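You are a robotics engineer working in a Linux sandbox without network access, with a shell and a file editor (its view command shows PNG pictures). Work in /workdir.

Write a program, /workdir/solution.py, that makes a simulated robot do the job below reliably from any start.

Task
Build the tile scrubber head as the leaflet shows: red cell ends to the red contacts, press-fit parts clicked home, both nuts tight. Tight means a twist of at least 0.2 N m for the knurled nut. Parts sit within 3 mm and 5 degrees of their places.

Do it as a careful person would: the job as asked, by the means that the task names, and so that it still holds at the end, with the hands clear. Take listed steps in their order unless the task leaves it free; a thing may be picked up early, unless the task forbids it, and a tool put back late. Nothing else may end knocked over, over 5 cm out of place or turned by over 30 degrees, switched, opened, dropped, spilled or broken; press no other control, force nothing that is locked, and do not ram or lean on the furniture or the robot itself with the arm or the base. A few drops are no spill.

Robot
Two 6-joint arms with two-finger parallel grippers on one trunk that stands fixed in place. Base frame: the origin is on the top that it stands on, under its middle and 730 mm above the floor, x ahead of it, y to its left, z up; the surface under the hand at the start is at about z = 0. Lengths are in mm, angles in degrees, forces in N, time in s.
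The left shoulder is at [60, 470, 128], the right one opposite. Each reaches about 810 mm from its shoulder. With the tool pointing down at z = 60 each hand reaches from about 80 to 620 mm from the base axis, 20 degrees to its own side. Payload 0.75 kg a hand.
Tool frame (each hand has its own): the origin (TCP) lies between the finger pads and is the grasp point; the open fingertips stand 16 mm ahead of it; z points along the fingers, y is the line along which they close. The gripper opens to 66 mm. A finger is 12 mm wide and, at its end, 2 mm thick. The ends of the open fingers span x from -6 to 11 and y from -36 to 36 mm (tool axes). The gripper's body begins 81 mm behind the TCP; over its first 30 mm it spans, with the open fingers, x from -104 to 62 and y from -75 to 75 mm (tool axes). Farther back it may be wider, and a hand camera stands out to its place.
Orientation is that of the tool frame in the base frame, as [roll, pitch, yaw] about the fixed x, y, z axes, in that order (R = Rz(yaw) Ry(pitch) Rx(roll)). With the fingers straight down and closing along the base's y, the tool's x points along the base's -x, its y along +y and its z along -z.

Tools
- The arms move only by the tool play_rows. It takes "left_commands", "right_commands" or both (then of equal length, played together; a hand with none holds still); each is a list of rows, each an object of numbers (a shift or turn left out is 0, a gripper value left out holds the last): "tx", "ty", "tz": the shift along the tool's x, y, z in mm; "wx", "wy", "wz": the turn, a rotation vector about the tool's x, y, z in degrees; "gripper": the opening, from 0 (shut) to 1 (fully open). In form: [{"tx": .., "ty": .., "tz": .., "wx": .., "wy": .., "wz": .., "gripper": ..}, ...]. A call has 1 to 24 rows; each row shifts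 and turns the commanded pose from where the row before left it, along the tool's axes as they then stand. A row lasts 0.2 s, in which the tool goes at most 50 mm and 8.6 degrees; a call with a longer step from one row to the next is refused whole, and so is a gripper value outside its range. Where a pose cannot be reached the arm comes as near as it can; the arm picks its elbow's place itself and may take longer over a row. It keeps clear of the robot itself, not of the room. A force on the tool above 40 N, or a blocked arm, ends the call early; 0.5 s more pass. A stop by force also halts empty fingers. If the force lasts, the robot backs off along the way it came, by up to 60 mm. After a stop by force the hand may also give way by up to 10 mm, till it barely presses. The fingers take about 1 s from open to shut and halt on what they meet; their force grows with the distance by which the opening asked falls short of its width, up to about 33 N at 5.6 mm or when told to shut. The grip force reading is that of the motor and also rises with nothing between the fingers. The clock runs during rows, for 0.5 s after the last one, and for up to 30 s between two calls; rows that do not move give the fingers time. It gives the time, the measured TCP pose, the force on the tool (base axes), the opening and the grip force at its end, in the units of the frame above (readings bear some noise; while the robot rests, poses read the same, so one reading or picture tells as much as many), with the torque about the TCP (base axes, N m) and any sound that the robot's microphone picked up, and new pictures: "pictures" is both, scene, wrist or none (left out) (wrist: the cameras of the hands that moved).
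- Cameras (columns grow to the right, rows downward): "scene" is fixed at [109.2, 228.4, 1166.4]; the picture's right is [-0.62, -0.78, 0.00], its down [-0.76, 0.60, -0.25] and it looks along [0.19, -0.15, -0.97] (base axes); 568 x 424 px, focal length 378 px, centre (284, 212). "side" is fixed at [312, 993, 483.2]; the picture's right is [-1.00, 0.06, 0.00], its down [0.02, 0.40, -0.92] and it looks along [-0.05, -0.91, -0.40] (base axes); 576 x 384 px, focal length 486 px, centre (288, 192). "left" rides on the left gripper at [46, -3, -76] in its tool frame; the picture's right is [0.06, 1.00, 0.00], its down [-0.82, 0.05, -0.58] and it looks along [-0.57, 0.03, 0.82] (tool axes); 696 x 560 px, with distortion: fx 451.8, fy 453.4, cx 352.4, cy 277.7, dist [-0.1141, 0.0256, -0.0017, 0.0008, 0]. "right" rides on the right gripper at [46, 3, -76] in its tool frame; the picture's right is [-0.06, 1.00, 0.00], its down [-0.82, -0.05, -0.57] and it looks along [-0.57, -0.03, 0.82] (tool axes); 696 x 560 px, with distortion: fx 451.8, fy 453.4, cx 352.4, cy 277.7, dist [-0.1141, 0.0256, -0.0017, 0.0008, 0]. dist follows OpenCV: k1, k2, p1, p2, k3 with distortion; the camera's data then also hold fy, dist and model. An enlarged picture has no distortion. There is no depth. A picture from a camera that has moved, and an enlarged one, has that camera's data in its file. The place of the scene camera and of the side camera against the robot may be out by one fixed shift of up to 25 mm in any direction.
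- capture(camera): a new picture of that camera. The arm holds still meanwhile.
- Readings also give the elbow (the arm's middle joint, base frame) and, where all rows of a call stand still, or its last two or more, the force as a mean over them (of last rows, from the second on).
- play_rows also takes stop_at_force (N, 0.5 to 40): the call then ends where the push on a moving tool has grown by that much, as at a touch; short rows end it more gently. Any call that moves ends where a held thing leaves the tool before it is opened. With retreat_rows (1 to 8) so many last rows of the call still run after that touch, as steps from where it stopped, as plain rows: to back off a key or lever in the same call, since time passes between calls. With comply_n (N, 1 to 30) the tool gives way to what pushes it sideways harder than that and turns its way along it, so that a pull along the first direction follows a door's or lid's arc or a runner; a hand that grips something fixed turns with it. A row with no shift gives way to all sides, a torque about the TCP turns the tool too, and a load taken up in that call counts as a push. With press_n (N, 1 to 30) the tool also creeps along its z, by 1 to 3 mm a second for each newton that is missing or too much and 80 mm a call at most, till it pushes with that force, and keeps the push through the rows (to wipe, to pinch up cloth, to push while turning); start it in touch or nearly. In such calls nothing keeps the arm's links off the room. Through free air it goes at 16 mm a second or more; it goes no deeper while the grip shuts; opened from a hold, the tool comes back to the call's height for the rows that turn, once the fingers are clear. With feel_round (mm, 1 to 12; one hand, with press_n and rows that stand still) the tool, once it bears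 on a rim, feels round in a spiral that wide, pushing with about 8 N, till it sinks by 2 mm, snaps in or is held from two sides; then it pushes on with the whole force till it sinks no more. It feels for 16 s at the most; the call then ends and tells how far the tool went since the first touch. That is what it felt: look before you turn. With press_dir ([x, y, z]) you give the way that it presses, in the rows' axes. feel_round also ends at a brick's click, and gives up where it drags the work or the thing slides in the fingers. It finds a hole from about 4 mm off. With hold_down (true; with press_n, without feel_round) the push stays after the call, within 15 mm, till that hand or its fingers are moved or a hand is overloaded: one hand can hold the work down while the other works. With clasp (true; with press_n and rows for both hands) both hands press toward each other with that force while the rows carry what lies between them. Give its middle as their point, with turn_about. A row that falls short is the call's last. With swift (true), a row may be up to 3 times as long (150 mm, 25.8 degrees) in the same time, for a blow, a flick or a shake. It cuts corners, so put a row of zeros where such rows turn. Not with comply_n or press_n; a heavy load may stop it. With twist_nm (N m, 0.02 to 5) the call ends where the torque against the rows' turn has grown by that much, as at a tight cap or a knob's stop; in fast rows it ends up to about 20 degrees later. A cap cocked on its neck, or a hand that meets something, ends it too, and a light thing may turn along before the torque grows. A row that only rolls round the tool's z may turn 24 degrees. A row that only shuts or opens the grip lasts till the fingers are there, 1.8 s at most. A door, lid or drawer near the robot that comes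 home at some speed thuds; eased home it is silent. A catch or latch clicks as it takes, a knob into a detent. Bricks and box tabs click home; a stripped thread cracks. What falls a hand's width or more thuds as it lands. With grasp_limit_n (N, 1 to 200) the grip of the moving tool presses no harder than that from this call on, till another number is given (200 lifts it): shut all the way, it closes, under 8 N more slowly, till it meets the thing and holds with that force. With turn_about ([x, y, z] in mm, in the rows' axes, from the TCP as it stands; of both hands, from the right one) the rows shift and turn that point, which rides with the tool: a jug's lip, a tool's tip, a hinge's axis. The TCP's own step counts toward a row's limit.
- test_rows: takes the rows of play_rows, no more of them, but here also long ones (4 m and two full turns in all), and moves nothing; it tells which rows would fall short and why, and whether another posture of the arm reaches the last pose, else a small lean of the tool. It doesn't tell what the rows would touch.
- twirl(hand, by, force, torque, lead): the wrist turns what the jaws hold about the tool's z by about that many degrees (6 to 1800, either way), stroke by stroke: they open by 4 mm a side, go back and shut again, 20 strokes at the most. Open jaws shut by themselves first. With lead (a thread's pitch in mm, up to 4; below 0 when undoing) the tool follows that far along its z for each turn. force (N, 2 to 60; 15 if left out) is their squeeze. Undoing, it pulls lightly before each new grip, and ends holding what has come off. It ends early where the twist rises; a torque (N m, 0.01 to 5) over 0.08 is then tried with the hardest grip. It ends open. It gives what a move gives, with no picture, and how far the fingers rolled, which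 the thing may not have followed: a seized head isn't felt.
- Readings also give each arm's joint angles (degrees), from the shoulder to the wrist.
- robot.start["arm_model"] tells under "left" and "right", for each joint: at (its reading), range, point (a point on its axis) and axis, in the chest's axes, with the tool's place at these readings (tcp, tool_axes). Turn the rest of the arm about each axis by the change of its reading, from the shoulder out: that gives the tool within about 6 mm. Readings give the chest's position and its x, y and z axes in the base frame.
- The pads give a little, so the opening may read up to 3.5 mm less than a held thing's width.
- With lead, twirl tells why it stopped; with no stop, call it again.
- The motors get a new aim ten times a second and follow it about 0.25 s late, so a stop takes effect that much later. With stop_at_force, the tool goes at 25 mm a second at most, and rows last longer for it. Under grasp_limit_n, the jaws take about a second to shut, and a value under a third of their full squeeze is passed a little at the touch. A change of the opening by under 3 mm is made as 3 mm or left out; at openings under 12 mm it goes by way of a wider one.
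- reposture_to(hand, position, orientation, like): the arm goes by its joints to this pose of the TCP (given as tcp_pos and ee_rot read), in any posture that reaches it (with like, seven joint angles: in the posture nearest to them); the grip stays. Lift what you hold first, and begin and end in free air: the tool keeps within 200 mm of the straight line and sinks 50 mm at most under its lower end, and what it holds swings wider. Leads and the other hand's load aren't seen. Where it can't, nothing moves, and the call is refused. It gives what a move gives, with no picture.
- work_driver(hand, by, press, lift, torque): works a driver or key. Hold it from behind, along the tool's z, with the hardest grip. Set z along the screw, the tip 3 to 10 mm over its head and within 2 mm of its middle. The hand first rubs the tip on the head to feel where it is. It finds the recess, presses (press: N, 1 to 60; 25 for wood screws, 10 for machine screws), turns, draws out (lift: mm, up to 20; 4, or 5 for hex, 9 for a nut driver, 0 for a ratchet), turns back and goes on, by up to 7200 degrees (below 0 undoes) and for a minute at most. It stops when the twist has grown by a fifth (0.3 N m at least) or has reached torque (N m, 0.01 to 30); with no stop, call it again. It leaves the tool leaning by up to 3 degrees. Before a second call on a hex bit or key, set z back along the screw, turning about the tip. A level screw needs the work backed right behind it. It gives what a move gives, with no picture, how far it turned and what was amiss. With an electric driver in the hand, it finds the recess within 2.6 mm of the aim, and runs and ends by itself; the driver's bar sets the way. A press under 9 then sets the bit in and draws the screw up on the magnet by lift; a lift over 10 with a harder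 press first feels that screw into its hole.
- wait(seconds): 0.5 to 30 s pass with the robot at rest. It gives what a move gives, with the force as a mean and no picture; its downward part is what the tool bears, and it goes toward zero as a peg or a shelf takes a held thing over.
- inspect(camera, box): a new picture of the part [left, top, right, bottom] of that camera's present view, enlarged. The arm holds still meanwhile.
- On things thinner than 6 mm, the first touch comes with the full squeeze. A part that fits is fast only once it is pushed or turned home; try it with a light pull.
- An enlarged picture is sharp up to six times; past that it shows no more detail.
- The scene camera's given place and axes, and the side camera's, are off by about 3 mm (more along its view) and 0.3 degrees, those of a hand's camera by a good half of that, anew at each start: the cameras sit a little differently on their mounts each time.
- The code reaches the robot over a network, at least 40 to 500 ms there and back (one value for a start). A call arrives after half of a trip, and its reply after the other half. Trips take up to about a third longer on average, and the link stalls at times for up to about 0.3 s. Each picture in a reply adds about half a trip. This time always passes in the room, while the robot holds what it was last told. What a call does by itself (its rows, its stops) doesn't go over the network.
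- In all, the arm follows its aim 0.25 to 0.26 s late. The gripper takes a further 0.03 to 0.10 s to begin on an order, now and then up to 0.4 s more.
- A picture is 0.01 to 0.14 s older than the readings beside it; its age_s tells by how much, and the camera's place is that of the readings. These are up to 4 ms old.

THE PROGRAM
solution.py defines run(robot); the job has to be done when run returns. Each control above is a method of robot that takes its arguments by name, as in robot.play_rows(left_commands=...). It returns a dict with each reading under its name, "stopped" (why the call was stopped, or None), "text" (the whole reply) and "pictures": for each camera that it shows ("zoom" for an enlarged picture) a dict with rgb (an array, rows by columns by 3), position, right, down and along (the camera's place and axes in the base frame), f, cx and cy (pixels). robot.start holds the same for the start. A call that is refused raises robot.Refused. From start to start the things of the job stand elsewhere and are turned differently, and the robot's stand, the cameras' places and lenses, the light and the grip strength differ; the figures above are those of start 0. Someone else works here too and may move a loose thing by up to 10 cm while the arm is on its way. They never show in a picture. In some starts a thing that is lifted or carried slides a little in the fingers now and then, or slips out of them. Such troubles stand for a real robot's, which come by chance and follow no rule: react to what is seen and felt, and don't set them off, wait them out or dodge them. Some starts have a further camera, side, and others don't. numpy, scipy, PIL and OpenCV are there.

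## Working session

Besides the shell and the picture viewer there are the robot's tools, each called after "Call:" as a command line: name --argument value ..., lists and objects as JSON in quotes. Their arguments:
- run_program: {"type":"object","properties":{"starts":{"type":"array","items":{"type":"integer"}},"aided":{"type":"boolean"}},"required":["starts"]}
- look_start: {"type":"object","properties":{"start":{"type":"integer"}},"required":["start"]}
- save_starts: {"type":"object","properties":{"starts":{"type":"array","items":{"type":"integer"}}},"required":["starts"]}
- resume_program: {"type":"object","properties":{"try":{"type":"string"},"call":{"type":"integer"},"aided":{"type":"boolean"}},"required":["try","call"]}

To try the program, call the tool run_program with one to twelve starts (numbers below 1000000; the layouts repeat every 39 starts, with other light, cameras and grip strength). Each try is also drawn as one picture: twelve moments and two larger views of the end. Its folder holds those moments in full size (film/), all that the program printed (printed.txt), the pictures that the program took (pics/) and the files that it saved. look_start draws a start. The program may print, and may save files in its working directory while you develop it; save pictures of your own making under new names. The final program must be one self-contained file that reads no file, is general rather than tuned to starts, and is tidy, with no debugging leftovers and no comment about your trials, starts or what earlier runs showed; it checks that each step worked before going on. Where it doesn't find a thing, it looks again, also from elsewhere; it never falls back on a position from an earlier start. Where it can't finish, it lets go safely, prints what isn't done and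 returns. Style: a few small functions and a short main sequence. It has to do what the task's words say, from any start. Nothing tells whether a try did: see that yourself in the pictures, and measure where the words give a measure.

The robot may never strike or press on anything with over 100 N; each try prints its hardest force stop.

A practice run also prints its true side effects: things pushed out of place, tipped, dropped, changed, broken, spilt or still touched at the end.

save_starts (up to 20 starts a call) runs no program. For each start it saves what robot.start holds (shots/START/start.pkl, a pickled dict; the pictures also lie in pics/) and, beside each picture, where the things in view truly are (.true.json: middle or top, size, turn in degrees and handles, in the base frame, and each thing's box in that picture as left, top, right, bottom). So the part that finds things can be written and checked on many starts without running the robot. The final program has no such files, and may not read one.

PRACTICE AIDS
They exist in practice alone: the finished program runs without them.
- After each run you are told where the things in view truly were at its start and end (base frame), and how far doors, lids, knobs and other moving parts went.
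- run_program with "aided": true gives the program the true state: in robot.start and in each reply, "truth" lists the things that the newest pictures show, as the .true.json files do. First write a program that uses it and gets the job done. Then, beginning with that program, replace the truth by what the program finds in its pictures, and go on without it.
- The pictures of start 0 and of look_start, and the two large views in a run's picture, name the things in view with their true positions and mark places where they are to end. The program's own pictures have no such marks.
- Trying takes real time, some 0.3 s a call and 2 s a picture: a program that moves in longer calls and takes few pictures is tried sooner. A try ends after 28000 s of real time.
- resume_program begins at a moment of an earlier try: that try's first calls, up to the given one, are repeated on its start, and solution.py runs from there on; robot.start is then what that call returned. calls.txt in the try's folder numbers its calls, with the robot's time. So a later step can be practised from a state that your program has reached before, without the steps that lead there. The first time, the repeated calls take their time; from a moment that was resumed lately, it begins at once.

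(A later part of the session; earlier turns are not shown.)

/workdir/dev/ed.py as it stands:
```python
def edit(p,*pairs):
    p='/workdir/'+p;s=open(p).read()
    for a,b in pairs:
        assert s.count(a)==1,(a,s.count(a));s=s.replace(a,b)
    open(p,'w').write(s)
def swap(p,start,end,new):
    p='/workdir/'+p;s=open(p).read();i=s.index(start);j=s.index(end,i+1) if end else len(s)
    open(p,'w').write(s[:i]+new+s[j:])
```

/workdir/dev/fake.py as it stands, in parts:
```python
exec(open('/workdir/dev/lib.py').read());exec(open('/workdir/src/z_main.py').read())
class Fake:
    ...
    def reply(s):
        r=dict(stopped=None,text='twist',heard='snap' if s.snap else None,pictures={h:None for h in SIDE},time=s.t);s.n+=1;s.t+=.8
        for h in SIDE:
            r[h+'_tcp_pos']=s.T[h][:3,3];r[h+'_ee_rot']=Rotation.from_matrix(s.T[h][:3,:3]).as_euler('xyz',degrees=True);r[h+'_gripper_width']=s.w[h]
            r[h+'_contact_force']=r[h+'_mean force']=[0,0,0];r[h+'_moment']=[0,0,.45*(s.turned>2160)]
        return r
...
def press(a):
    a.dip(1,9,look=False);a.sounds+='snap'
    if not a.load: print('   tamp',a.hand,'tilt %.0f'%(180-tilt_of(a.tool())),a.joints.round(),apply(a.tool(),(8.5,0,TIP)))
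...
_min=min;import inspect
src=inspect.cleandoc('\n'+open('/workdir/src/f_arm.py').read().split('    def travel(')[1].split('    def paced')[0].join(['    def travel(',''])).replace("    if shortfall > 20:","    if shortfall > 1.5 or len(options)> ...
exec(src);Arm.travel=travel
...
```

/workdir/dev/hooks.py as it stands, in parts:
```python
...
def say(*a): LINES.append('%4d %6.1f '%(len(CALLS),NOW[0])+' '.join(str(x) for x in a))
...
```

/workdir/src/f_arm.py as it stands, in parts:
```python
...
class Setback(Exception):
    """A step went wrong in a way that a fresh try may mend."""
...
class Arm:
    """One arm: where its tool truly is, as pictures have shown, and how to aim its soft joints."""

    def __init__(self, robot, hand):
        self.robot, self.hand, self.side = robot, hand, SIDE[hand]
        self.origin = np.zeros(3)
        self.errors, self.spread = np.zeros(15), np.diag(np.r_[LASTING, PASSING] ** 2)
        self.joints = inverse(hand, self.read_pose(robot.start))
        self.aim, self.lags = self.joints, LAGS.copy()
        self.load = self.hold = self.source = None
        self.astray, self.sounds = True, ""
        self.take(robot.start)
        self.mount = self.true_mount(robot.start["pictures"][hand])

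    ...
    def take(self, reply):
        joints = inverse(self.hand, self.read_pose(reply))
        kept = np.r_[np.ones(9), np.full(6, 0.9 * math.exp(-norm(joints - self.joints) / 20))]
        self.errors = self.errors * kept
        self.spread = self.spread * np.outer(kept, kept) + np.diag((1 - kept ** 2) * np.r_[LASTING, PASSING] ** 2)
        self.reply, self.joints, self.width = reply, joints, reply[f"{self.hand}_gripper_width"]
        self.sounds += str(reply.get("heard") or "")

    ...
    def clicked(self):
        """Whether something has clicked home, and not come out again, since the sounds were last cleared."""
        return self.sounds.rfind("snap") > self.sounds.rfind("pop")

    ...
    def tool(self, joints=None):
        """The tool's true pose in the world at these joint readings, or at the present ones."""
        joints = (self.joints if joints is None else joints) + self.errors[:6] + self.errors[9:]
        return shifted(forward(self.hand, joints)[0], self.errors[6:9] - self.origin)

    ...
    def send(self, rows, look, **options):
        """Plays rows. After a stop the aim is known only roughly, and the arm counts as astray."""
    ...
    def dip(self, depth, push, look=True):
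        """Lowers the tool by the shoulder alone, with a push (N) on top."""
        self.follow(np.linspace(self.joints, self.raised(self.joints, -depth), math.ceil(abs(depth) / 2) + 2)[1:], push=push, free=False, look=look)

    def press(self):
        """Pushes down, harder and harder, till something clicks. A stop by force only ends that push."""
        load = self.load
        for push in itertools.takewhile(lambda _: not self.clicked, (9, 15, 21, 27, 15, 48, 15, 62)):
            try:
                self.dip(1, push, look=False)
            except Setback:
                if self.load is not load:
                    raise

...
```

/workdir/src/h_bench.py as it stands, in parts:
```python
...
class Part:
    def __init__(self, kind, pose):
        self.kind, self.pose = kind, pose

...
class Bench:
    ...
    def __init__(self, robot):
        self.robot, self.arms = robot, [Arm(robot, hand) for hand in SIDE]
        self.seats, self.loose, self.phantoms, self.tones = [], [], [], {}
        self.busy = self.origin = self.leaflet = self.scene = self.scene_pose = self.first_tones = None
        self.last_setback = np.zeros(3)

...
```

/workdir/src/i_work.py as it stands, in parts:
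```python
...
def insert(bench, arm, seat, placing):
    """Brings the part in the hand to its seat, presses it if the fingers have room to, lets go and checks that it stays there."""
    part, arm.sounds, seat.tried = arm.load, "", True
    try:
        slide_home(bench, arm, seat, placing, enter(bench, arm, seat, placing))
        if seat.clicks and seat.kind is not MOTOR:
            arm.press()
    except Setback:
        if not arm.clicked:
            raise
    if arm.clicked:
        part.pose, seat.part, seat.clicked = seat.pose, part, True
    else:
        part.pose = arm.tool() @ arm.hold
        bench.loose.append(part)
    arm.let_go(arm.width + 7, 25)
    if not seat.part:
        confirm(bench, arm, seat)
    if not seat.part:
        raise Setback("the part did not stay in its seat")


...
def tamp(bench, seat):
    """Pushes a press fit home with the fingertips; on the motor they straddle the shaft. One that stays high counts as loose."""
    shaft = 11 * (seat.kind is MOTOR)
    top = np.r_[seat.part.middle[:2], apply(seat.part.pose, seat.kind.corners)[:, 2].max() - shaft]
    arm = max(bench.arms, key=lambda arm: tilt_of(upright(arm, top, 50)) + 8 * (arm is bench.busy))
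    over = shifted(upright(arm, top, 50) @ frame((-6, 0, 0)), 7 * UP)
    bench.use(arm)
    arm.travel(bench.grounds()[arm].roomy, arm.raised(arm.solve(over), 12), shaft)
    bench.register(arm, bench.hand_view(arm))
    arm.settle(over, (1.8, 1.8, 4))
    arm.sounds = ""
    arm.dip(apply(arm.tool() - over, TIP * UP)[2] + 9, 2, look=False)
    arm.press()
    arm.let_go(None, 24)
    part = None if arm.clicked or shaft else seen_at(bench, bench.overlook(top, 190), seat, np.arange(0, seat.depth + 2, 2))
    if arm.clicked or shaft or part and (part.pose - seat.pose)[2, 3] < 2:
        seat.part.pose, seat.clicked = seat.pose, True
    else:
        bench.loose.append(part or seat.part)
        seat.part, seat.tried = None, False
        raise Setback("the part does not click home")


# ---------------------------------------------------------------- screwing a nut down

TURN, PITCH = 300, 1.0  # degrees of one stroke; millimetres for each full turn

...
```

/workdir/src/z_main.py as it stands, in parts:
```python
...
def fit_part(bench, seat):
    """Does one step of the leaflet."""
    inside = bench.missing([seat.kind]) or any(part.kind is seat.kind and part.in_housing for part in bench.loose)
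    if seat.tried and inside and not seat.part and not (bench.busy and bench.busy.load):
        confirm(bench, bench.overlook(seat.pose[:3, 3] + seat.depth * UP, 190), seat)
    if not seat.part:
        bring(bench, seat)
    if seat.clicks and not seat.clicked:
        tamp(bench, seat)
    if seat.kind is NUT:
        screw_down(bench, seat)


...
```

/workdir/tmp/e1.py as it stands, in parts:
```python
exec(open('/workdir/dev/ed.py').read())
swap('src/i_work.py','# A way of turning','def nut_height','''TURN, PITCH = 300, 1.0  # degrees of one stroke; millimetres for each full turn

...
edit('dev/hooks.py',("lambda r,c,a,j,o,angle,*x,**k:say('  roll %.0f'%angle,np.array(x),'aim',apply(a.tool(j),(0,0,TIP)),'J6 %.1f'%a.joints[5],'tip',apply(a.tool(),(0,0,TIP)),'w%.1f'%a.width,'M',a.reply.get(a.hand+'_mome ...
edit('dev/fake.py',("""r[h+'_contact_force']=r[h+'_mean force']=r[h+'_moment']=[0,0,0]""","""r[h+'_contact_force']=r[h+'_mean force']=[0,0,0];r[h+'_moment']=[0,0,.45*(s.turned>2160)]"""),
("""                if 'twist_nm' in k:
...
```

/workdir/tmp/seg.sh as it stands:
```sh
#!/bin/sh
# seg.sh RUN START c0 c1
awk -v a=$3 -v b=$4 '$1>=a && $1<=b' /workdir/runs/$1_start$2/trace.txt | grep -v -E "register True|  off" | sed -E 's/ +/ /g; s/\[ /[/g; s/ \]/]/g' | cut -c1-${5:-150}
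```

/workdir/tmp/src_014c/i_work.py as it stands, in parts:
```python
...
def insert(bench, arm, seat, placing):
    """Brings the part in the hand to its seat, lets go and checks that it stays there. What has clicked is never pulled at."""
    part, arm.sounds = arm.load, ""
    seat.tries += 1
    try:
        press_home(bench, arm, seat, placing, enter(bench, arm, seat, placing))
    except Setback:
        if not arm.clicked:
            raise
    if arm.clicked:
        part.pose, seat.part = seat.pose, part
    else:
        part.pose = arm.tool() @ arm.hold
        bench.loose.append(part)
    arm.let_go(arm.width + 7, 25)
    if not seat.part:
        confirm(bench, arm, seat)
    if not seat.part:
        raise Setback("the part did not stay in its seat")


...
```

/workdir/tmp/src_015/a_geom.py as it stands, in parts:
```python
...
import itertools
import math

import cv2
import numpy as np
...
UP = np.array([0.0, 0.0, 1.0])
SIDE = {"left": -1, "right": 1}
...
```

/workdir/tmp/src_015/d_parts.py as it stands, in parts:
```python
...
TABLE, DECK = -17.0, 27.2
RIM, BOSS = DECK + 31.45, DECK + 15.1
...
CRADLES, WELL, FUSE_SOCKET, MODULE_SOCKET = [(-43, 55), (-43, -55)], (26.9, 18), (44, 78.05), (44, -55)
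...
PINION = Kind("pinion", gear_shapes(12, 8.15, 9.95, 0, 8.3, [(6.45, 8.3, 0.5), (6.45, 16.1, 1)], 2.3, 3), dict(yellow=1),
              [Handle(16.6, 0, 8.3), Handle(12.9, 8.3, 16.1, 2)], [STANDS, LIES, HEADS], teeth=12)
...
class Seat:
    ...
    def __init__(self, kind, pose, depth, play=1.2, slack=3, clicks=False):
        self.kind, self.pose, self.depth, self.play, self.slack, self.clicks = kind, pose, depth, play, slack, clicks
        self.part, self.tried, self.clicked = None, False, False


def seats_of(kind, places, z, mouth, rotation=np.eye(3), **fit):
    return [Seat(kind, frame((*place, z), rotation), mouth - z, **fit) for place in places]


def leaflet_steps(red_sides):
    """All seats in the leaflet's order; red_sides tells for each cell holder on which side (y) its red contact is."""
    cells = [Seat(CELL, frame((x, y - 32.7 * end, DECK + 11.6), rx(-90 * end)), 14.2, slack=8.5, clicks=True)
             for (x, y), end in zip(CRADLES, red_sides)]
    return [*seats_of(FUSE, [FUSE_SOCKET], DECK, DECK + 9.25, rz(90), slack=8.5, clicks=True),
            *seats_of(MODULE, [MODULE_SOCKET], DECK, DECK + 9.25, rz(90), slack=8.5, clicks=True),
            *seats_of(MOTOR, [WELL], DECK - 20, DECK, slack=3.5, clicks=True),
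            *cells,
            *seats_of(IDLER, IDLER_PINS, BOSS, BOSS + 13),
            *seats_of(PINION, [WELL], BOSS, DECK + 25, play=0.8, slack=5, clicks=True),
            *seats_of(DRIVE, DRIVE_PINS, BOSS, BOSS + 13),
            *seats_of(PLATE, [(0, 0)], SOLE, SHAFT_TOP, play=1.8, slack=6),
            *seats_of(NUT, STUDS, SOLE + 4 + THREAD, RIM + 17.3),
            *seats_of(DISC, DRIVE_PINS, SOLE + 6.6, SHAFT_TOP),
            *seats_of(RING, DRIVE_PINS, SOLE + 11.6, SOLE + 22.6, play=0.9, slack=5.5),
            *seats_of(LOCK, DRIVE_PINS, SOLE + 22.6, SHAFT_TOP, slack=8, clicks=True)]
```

```bash
cd /workdir && python3 - <<'E'
exec(open('/workdir/dev/ed.py').read())
edit('src/a_geom.py',("import math\n","import math\nimport re\n"))
edit('src/d_parts.py',("self.part, self.tried, self.clicked = None, False, False","self.part, self.tried, self.tamps = None, False, 0"),
 ("seats_of(PINION, [WELL], BOSS, DECK + 25,","seats_of(PINION, [WELL], DECK + 13.9, DECK + 25,"))
edit('src/f_arm.py',("def __init__(self, robot, hand):\n        self.robot, self.hand, self.side = robot, hand, SIDE[hand]","def __init__(self, robot, hand, sounds):\n        self.robot, self.hand, self.side, self.sounds = robot, hand, SIDE[hand], sounds"),
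 ('self.astray, self.sounds = True, ""','self.astray = True'),
 ('self.sounds += str(reply.get("heard") or "")','self.sounds.extend(re.findall("snap|pop", str(reply.get("heard"))))'),
 ('self.sounds.rfind("snap") > self.sounds.rfind("pop")','self.sounds[-1:] == ["snap"]'),
 ("(9, 15, 21, 27, 15, 48, 15, 62)","(9, 15, 21, 27, 33, 39, 45, 22, 33, 40, 47, 24, 70)"))
edit('src/h_bench.py',("""        self.robot, self.arms = robot, [Arm(robot, hand) for hand in SIDE]
        self.seats, self.loose, self.phantoms, self.tones = [], [], [], {}
""","""        self.seats, self.loose, self.phantoms, self.sounds, self.tones = [], [], [], [], {}
        self.robot, self.arms = robot, [Arm(robot, hand, self.sounds) for hand in SIDE]
"""))
edit('src/i_work.py',("""    part, arm.sounds, seat.tried = arm.load, "", True
""","""    part, seat.tried = arm.load, True
    bench.sounds.clear()
"""),("part.pose, seat.part, seat.clicked = seat.pose, part, True","part.pose, seat.part = seat.pose, part"),
("""    arm.sounds = ""
""",""),("One that stays high counts as loose.","After two failures it is to be fitted anew."))
swap('src/i_work.py',"    part = None if arm.clicked or shaft","\n\n# ---------------------------------------------------------------- screwing","""    if not arm.clicked:
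        bench.loose.append(seat.part)
        seat.part, seat.tried, seat.tamps = None, seat.tamps % 2 == 0, seat.tamps + 1
        raise Setback("the part does not click home")
    seat.part.pose = seat.pose
""")
edit('src/z_main.py',("""    if seat.tried and inside and not seat.part and not (bench.busy and bench.busy.load):
""","""    if not seat.tried:
        bench.sounds.clear()
    elif inside and not seat.part and not (bench.busy and bench.busy.load):
"""),("    if seat.clicks and not seat.clicked:","    if seat.clicks and not bench.arms[0].clicked:"))
edit('dev/fake.py',("a.sounds+='snap'","a.sounds.append('snap')"))
E
cat > dev/x_press.py <<'E'
_press=Arm.press
def press(a):
    _press(a)
    for n in (30,30):
        if not a.clicked:
            try:
                a.dip(1,20,look=False);a.send([{"tz":0.0}]*15,False,press_n=n,press_dir=(a.tool()[:3,:3].T@-UP).tolist());a.aim,a.astray=a.joints,True
            except Setback as e: pass
            say('  TRIAL press_n',a.clicked,a.reply[a.hand+'_contact_force'],a.reply['text'][-200:].replace('\n',' '))
Arm.press=press
E
python3 dev/fake.py 1 2>&1 | grep -E "START|SHORT|SETBACK|end t|Error|RANGE|ELBOW" | cut -c1-150; cat dev/build.py
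```

```text
START 1
 end t=1010 calls 389 cpu 24
"""build.py [final] | build.py "{start:[seat indices]}" [extra.py]"""
import glob,sys,pickle,numpy as np
parts=[open(f).read().strip('\n') for f in sorted(glob.glob('/workdir/src/[a-z]_*.py'))]
s='\n\n\n'.join(parts)+'\n'
if sys.argv[1]!='final':
    keys={}
    for f in glob.glob('/workdir/shots/*/start.pkl'):
        r=pickle.load(open(f,'rb'));keys[int(f.split('/')[-2])]=[float(x) for x in np.r_[r['left_tcp_pos'],r['right_tcp_pos'],r['pictures']['scene']['position']]]
    plan=eval(sys.argv[1])
    s+='\nKEYS=%r\nPLAN=%r\nKEEP_GOING=%r;TRIES=%d\n'%({k:v for k,v in keys.items() if k in plan},plan,bool(plan),3 if plan else 6)+open('/workdir/dev/hooks.py').read()
    for f in sys.argv[2:]: s+='\n'+open(f).read()
compile(s,'solution.py','exec');open('/workdir/solution.py','w').write(s);print(len(s.splitlines()),'lines')
```

```bash
cd /workdir && tmp/seg.sh 015 15 96 118 150 | grep -v -E "fingers|flipped" | head -50
```

```text
 97 253.6 sight motor True T m1.60 s0.76 tilt 0 [-208.9 -147. 5.2] moved [3.1 3. -0.3] turned 0 arm [0.1 0.5 2.6 0.3 -0.1 -0.]
 97 253.6 grip right w28 tooltilt 15 q [68. 19. 104. 1. 71. 5.]
 98 256.6 sight motor True m1.53 s0.74 tilt 0 [-209. -147.3 5.4] moved [-0.1 -0.3 0.1] turned 0 arm [-0.2 -0.2 0.8 -0. 0. -0.]
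 102 262.6 let go None w26.6
 102 262.6 hold s0.69 e51 slid [-0.8 0. -0.4 -0.4 -2.1 -0.1] at [-207.3 -147.5 3.3] ax [-0.7 -2.1] F [-0.7 -0.7 -8.8] w26.6
 102 262.6 place SEAT tooltilt 17 q [58. 48. 49. -13. 70. -137.]
 104 269.6 hold s0.61 e40 slid [-0.1 0. -0. -0. -0. -0.] at [31. 22.3 42.9] ax [-1.4 -1.6] F [3. 4.1 5.6] w26.6
 105 271.6 stroke from [3.7 3.8 10.6] to [-0.4 0.5 -2.7] [-0. 0.3 -0.]
 105 271.6 hold s0.60 e38 slid [-0. 0.1 -0.2 -0.1 -0.1 -0.] at [27.3 19. 29.5] ax [0. -0.2] F [-3.4 -5. 1.3] w26.6
 105 271.6 lined up h 2.3
 106 274.2 dip 10.3 push 2 went [-0.9 -0.7 -7.4] F [-0.4 2.6 10.9]
 106 274.2 hold s0.61 e43 slid [-6.7 0.2 -2.7 -0.6 -14.1 -0.] at [19.1 15.8 23.] ax [14. 4.8] F [-0.4 2.6 10.9] w26.6
 107 277.2 let go None w26.6
 107 277.2 PART 2 motor cpu 41
 107 277.2 place SEAT tooltilt 31 q [62. 40. 68. -28. 51. -123.]
 108 281.0 hold s0.64 e49 slid [0.1 0. -0.2 -0. -0.1 -0.] at [28.9 16.3 35.] ax [0. -0.4] F [0. -1.9 3.] w26.6
 109 283.3 stroke from [1.7 -2.3 2.7] to [0. -0.6 0.5] [0. -0. -0.3]
 109 283.3 hold s0.62 e45 slid [-0. 0. 0.1 -0. 0.1 -0.] at [27.2 18.2 32.7] ax [-0.3 -0.5] F [0.5 0.4 3.9] w26.6
 109 283.3 lined up h 5.5
 110 286.1 dip 13.5 push 2 went [-1.4 -0.8 -11.3] F [-7.6 -12.8 4.2]
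 110 286.1 hold s0.58 e44 slid [0.1 -0. -0. -0. 0.1 -0.] at [25.7 17.1 21.7] ax [0.3 0.3] F [-7.6 -12.8 4.2] w26.6
 111 289.9 wiggle
 111 289.9 hold s0.57 e41 slid [-0. -0. 0. -0. -0. -0.] at [26.5 17.7 21.8] ax [-0.1 0.1] F [6.7 16.7 4.9] w26.6
 112 292.2 hold s0.59 e39 slid [-0.1 -0. -0.4 -0. -0.5 0.] at [26.3 17.9 22.] ax [-0. -0.] F [-1.9 3.9 20.4] w26.6
 113 296.0 wiggle
 113 296.0 hold s0.59 e40 slid [-0.1 -0. -0.6 0. -0.6 0.] at [26.5 18. 22.4] ax [0.1 -0.2] F [2.4 10.9 12.9] w26.6
 114 298.3 hold s0.61 e44 slid [-0.1 -0. -0.4 0. -0.4 0.] at [26.6 18.1 22.5] ax [-0.2 -0.2] F [-6.2 -8.2 16.9] w26.6
 115 302.1 wiggle
 115 302.1 hold s0.59 e42 slid [-0.1 -0. -0.7 0. -0.8 0.] at [26.7 18. 22.9] ax [0.3 -0.] F [1.4 11. 12.2] w26.6
 116 304.3 hold s0.62 e43 slid [0.2 0. -0.1 0. 0.3 0.] at [27. 18.1 22.9] ax [-0.7 -0.1] F [-2.3 1.7 20.6] w26.6
 117 308.2 wiggle
 117 308.2 hold s0.58 e40 slid [0.7 -0.1 0.6 -0. 1.6 -0.1] at [28.3 18.5 22.7] ax [-2.2 -0.8] F [1.8 11.3 12.8] w26.6
 117 308.2 SETBACK in slide_home the part does not go down its seat
 118 310.8 let go None w26.6
```

```bash
cd /workdir; cp -r src tmp/src_016; wc -c src/*
```

```text
  4296 src/a_geom.py
  7017 src/b_shape.py
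 12432 src/c_view.py
 10276 src/d_parts.py
 10850 src/e_find.py
 19700 src/f_arm.py
  7701 src/g_plan.py
 18724 src/h_bench.py
 18844 src/i_work.py
  2361 src/z_main.py
112201 total
```

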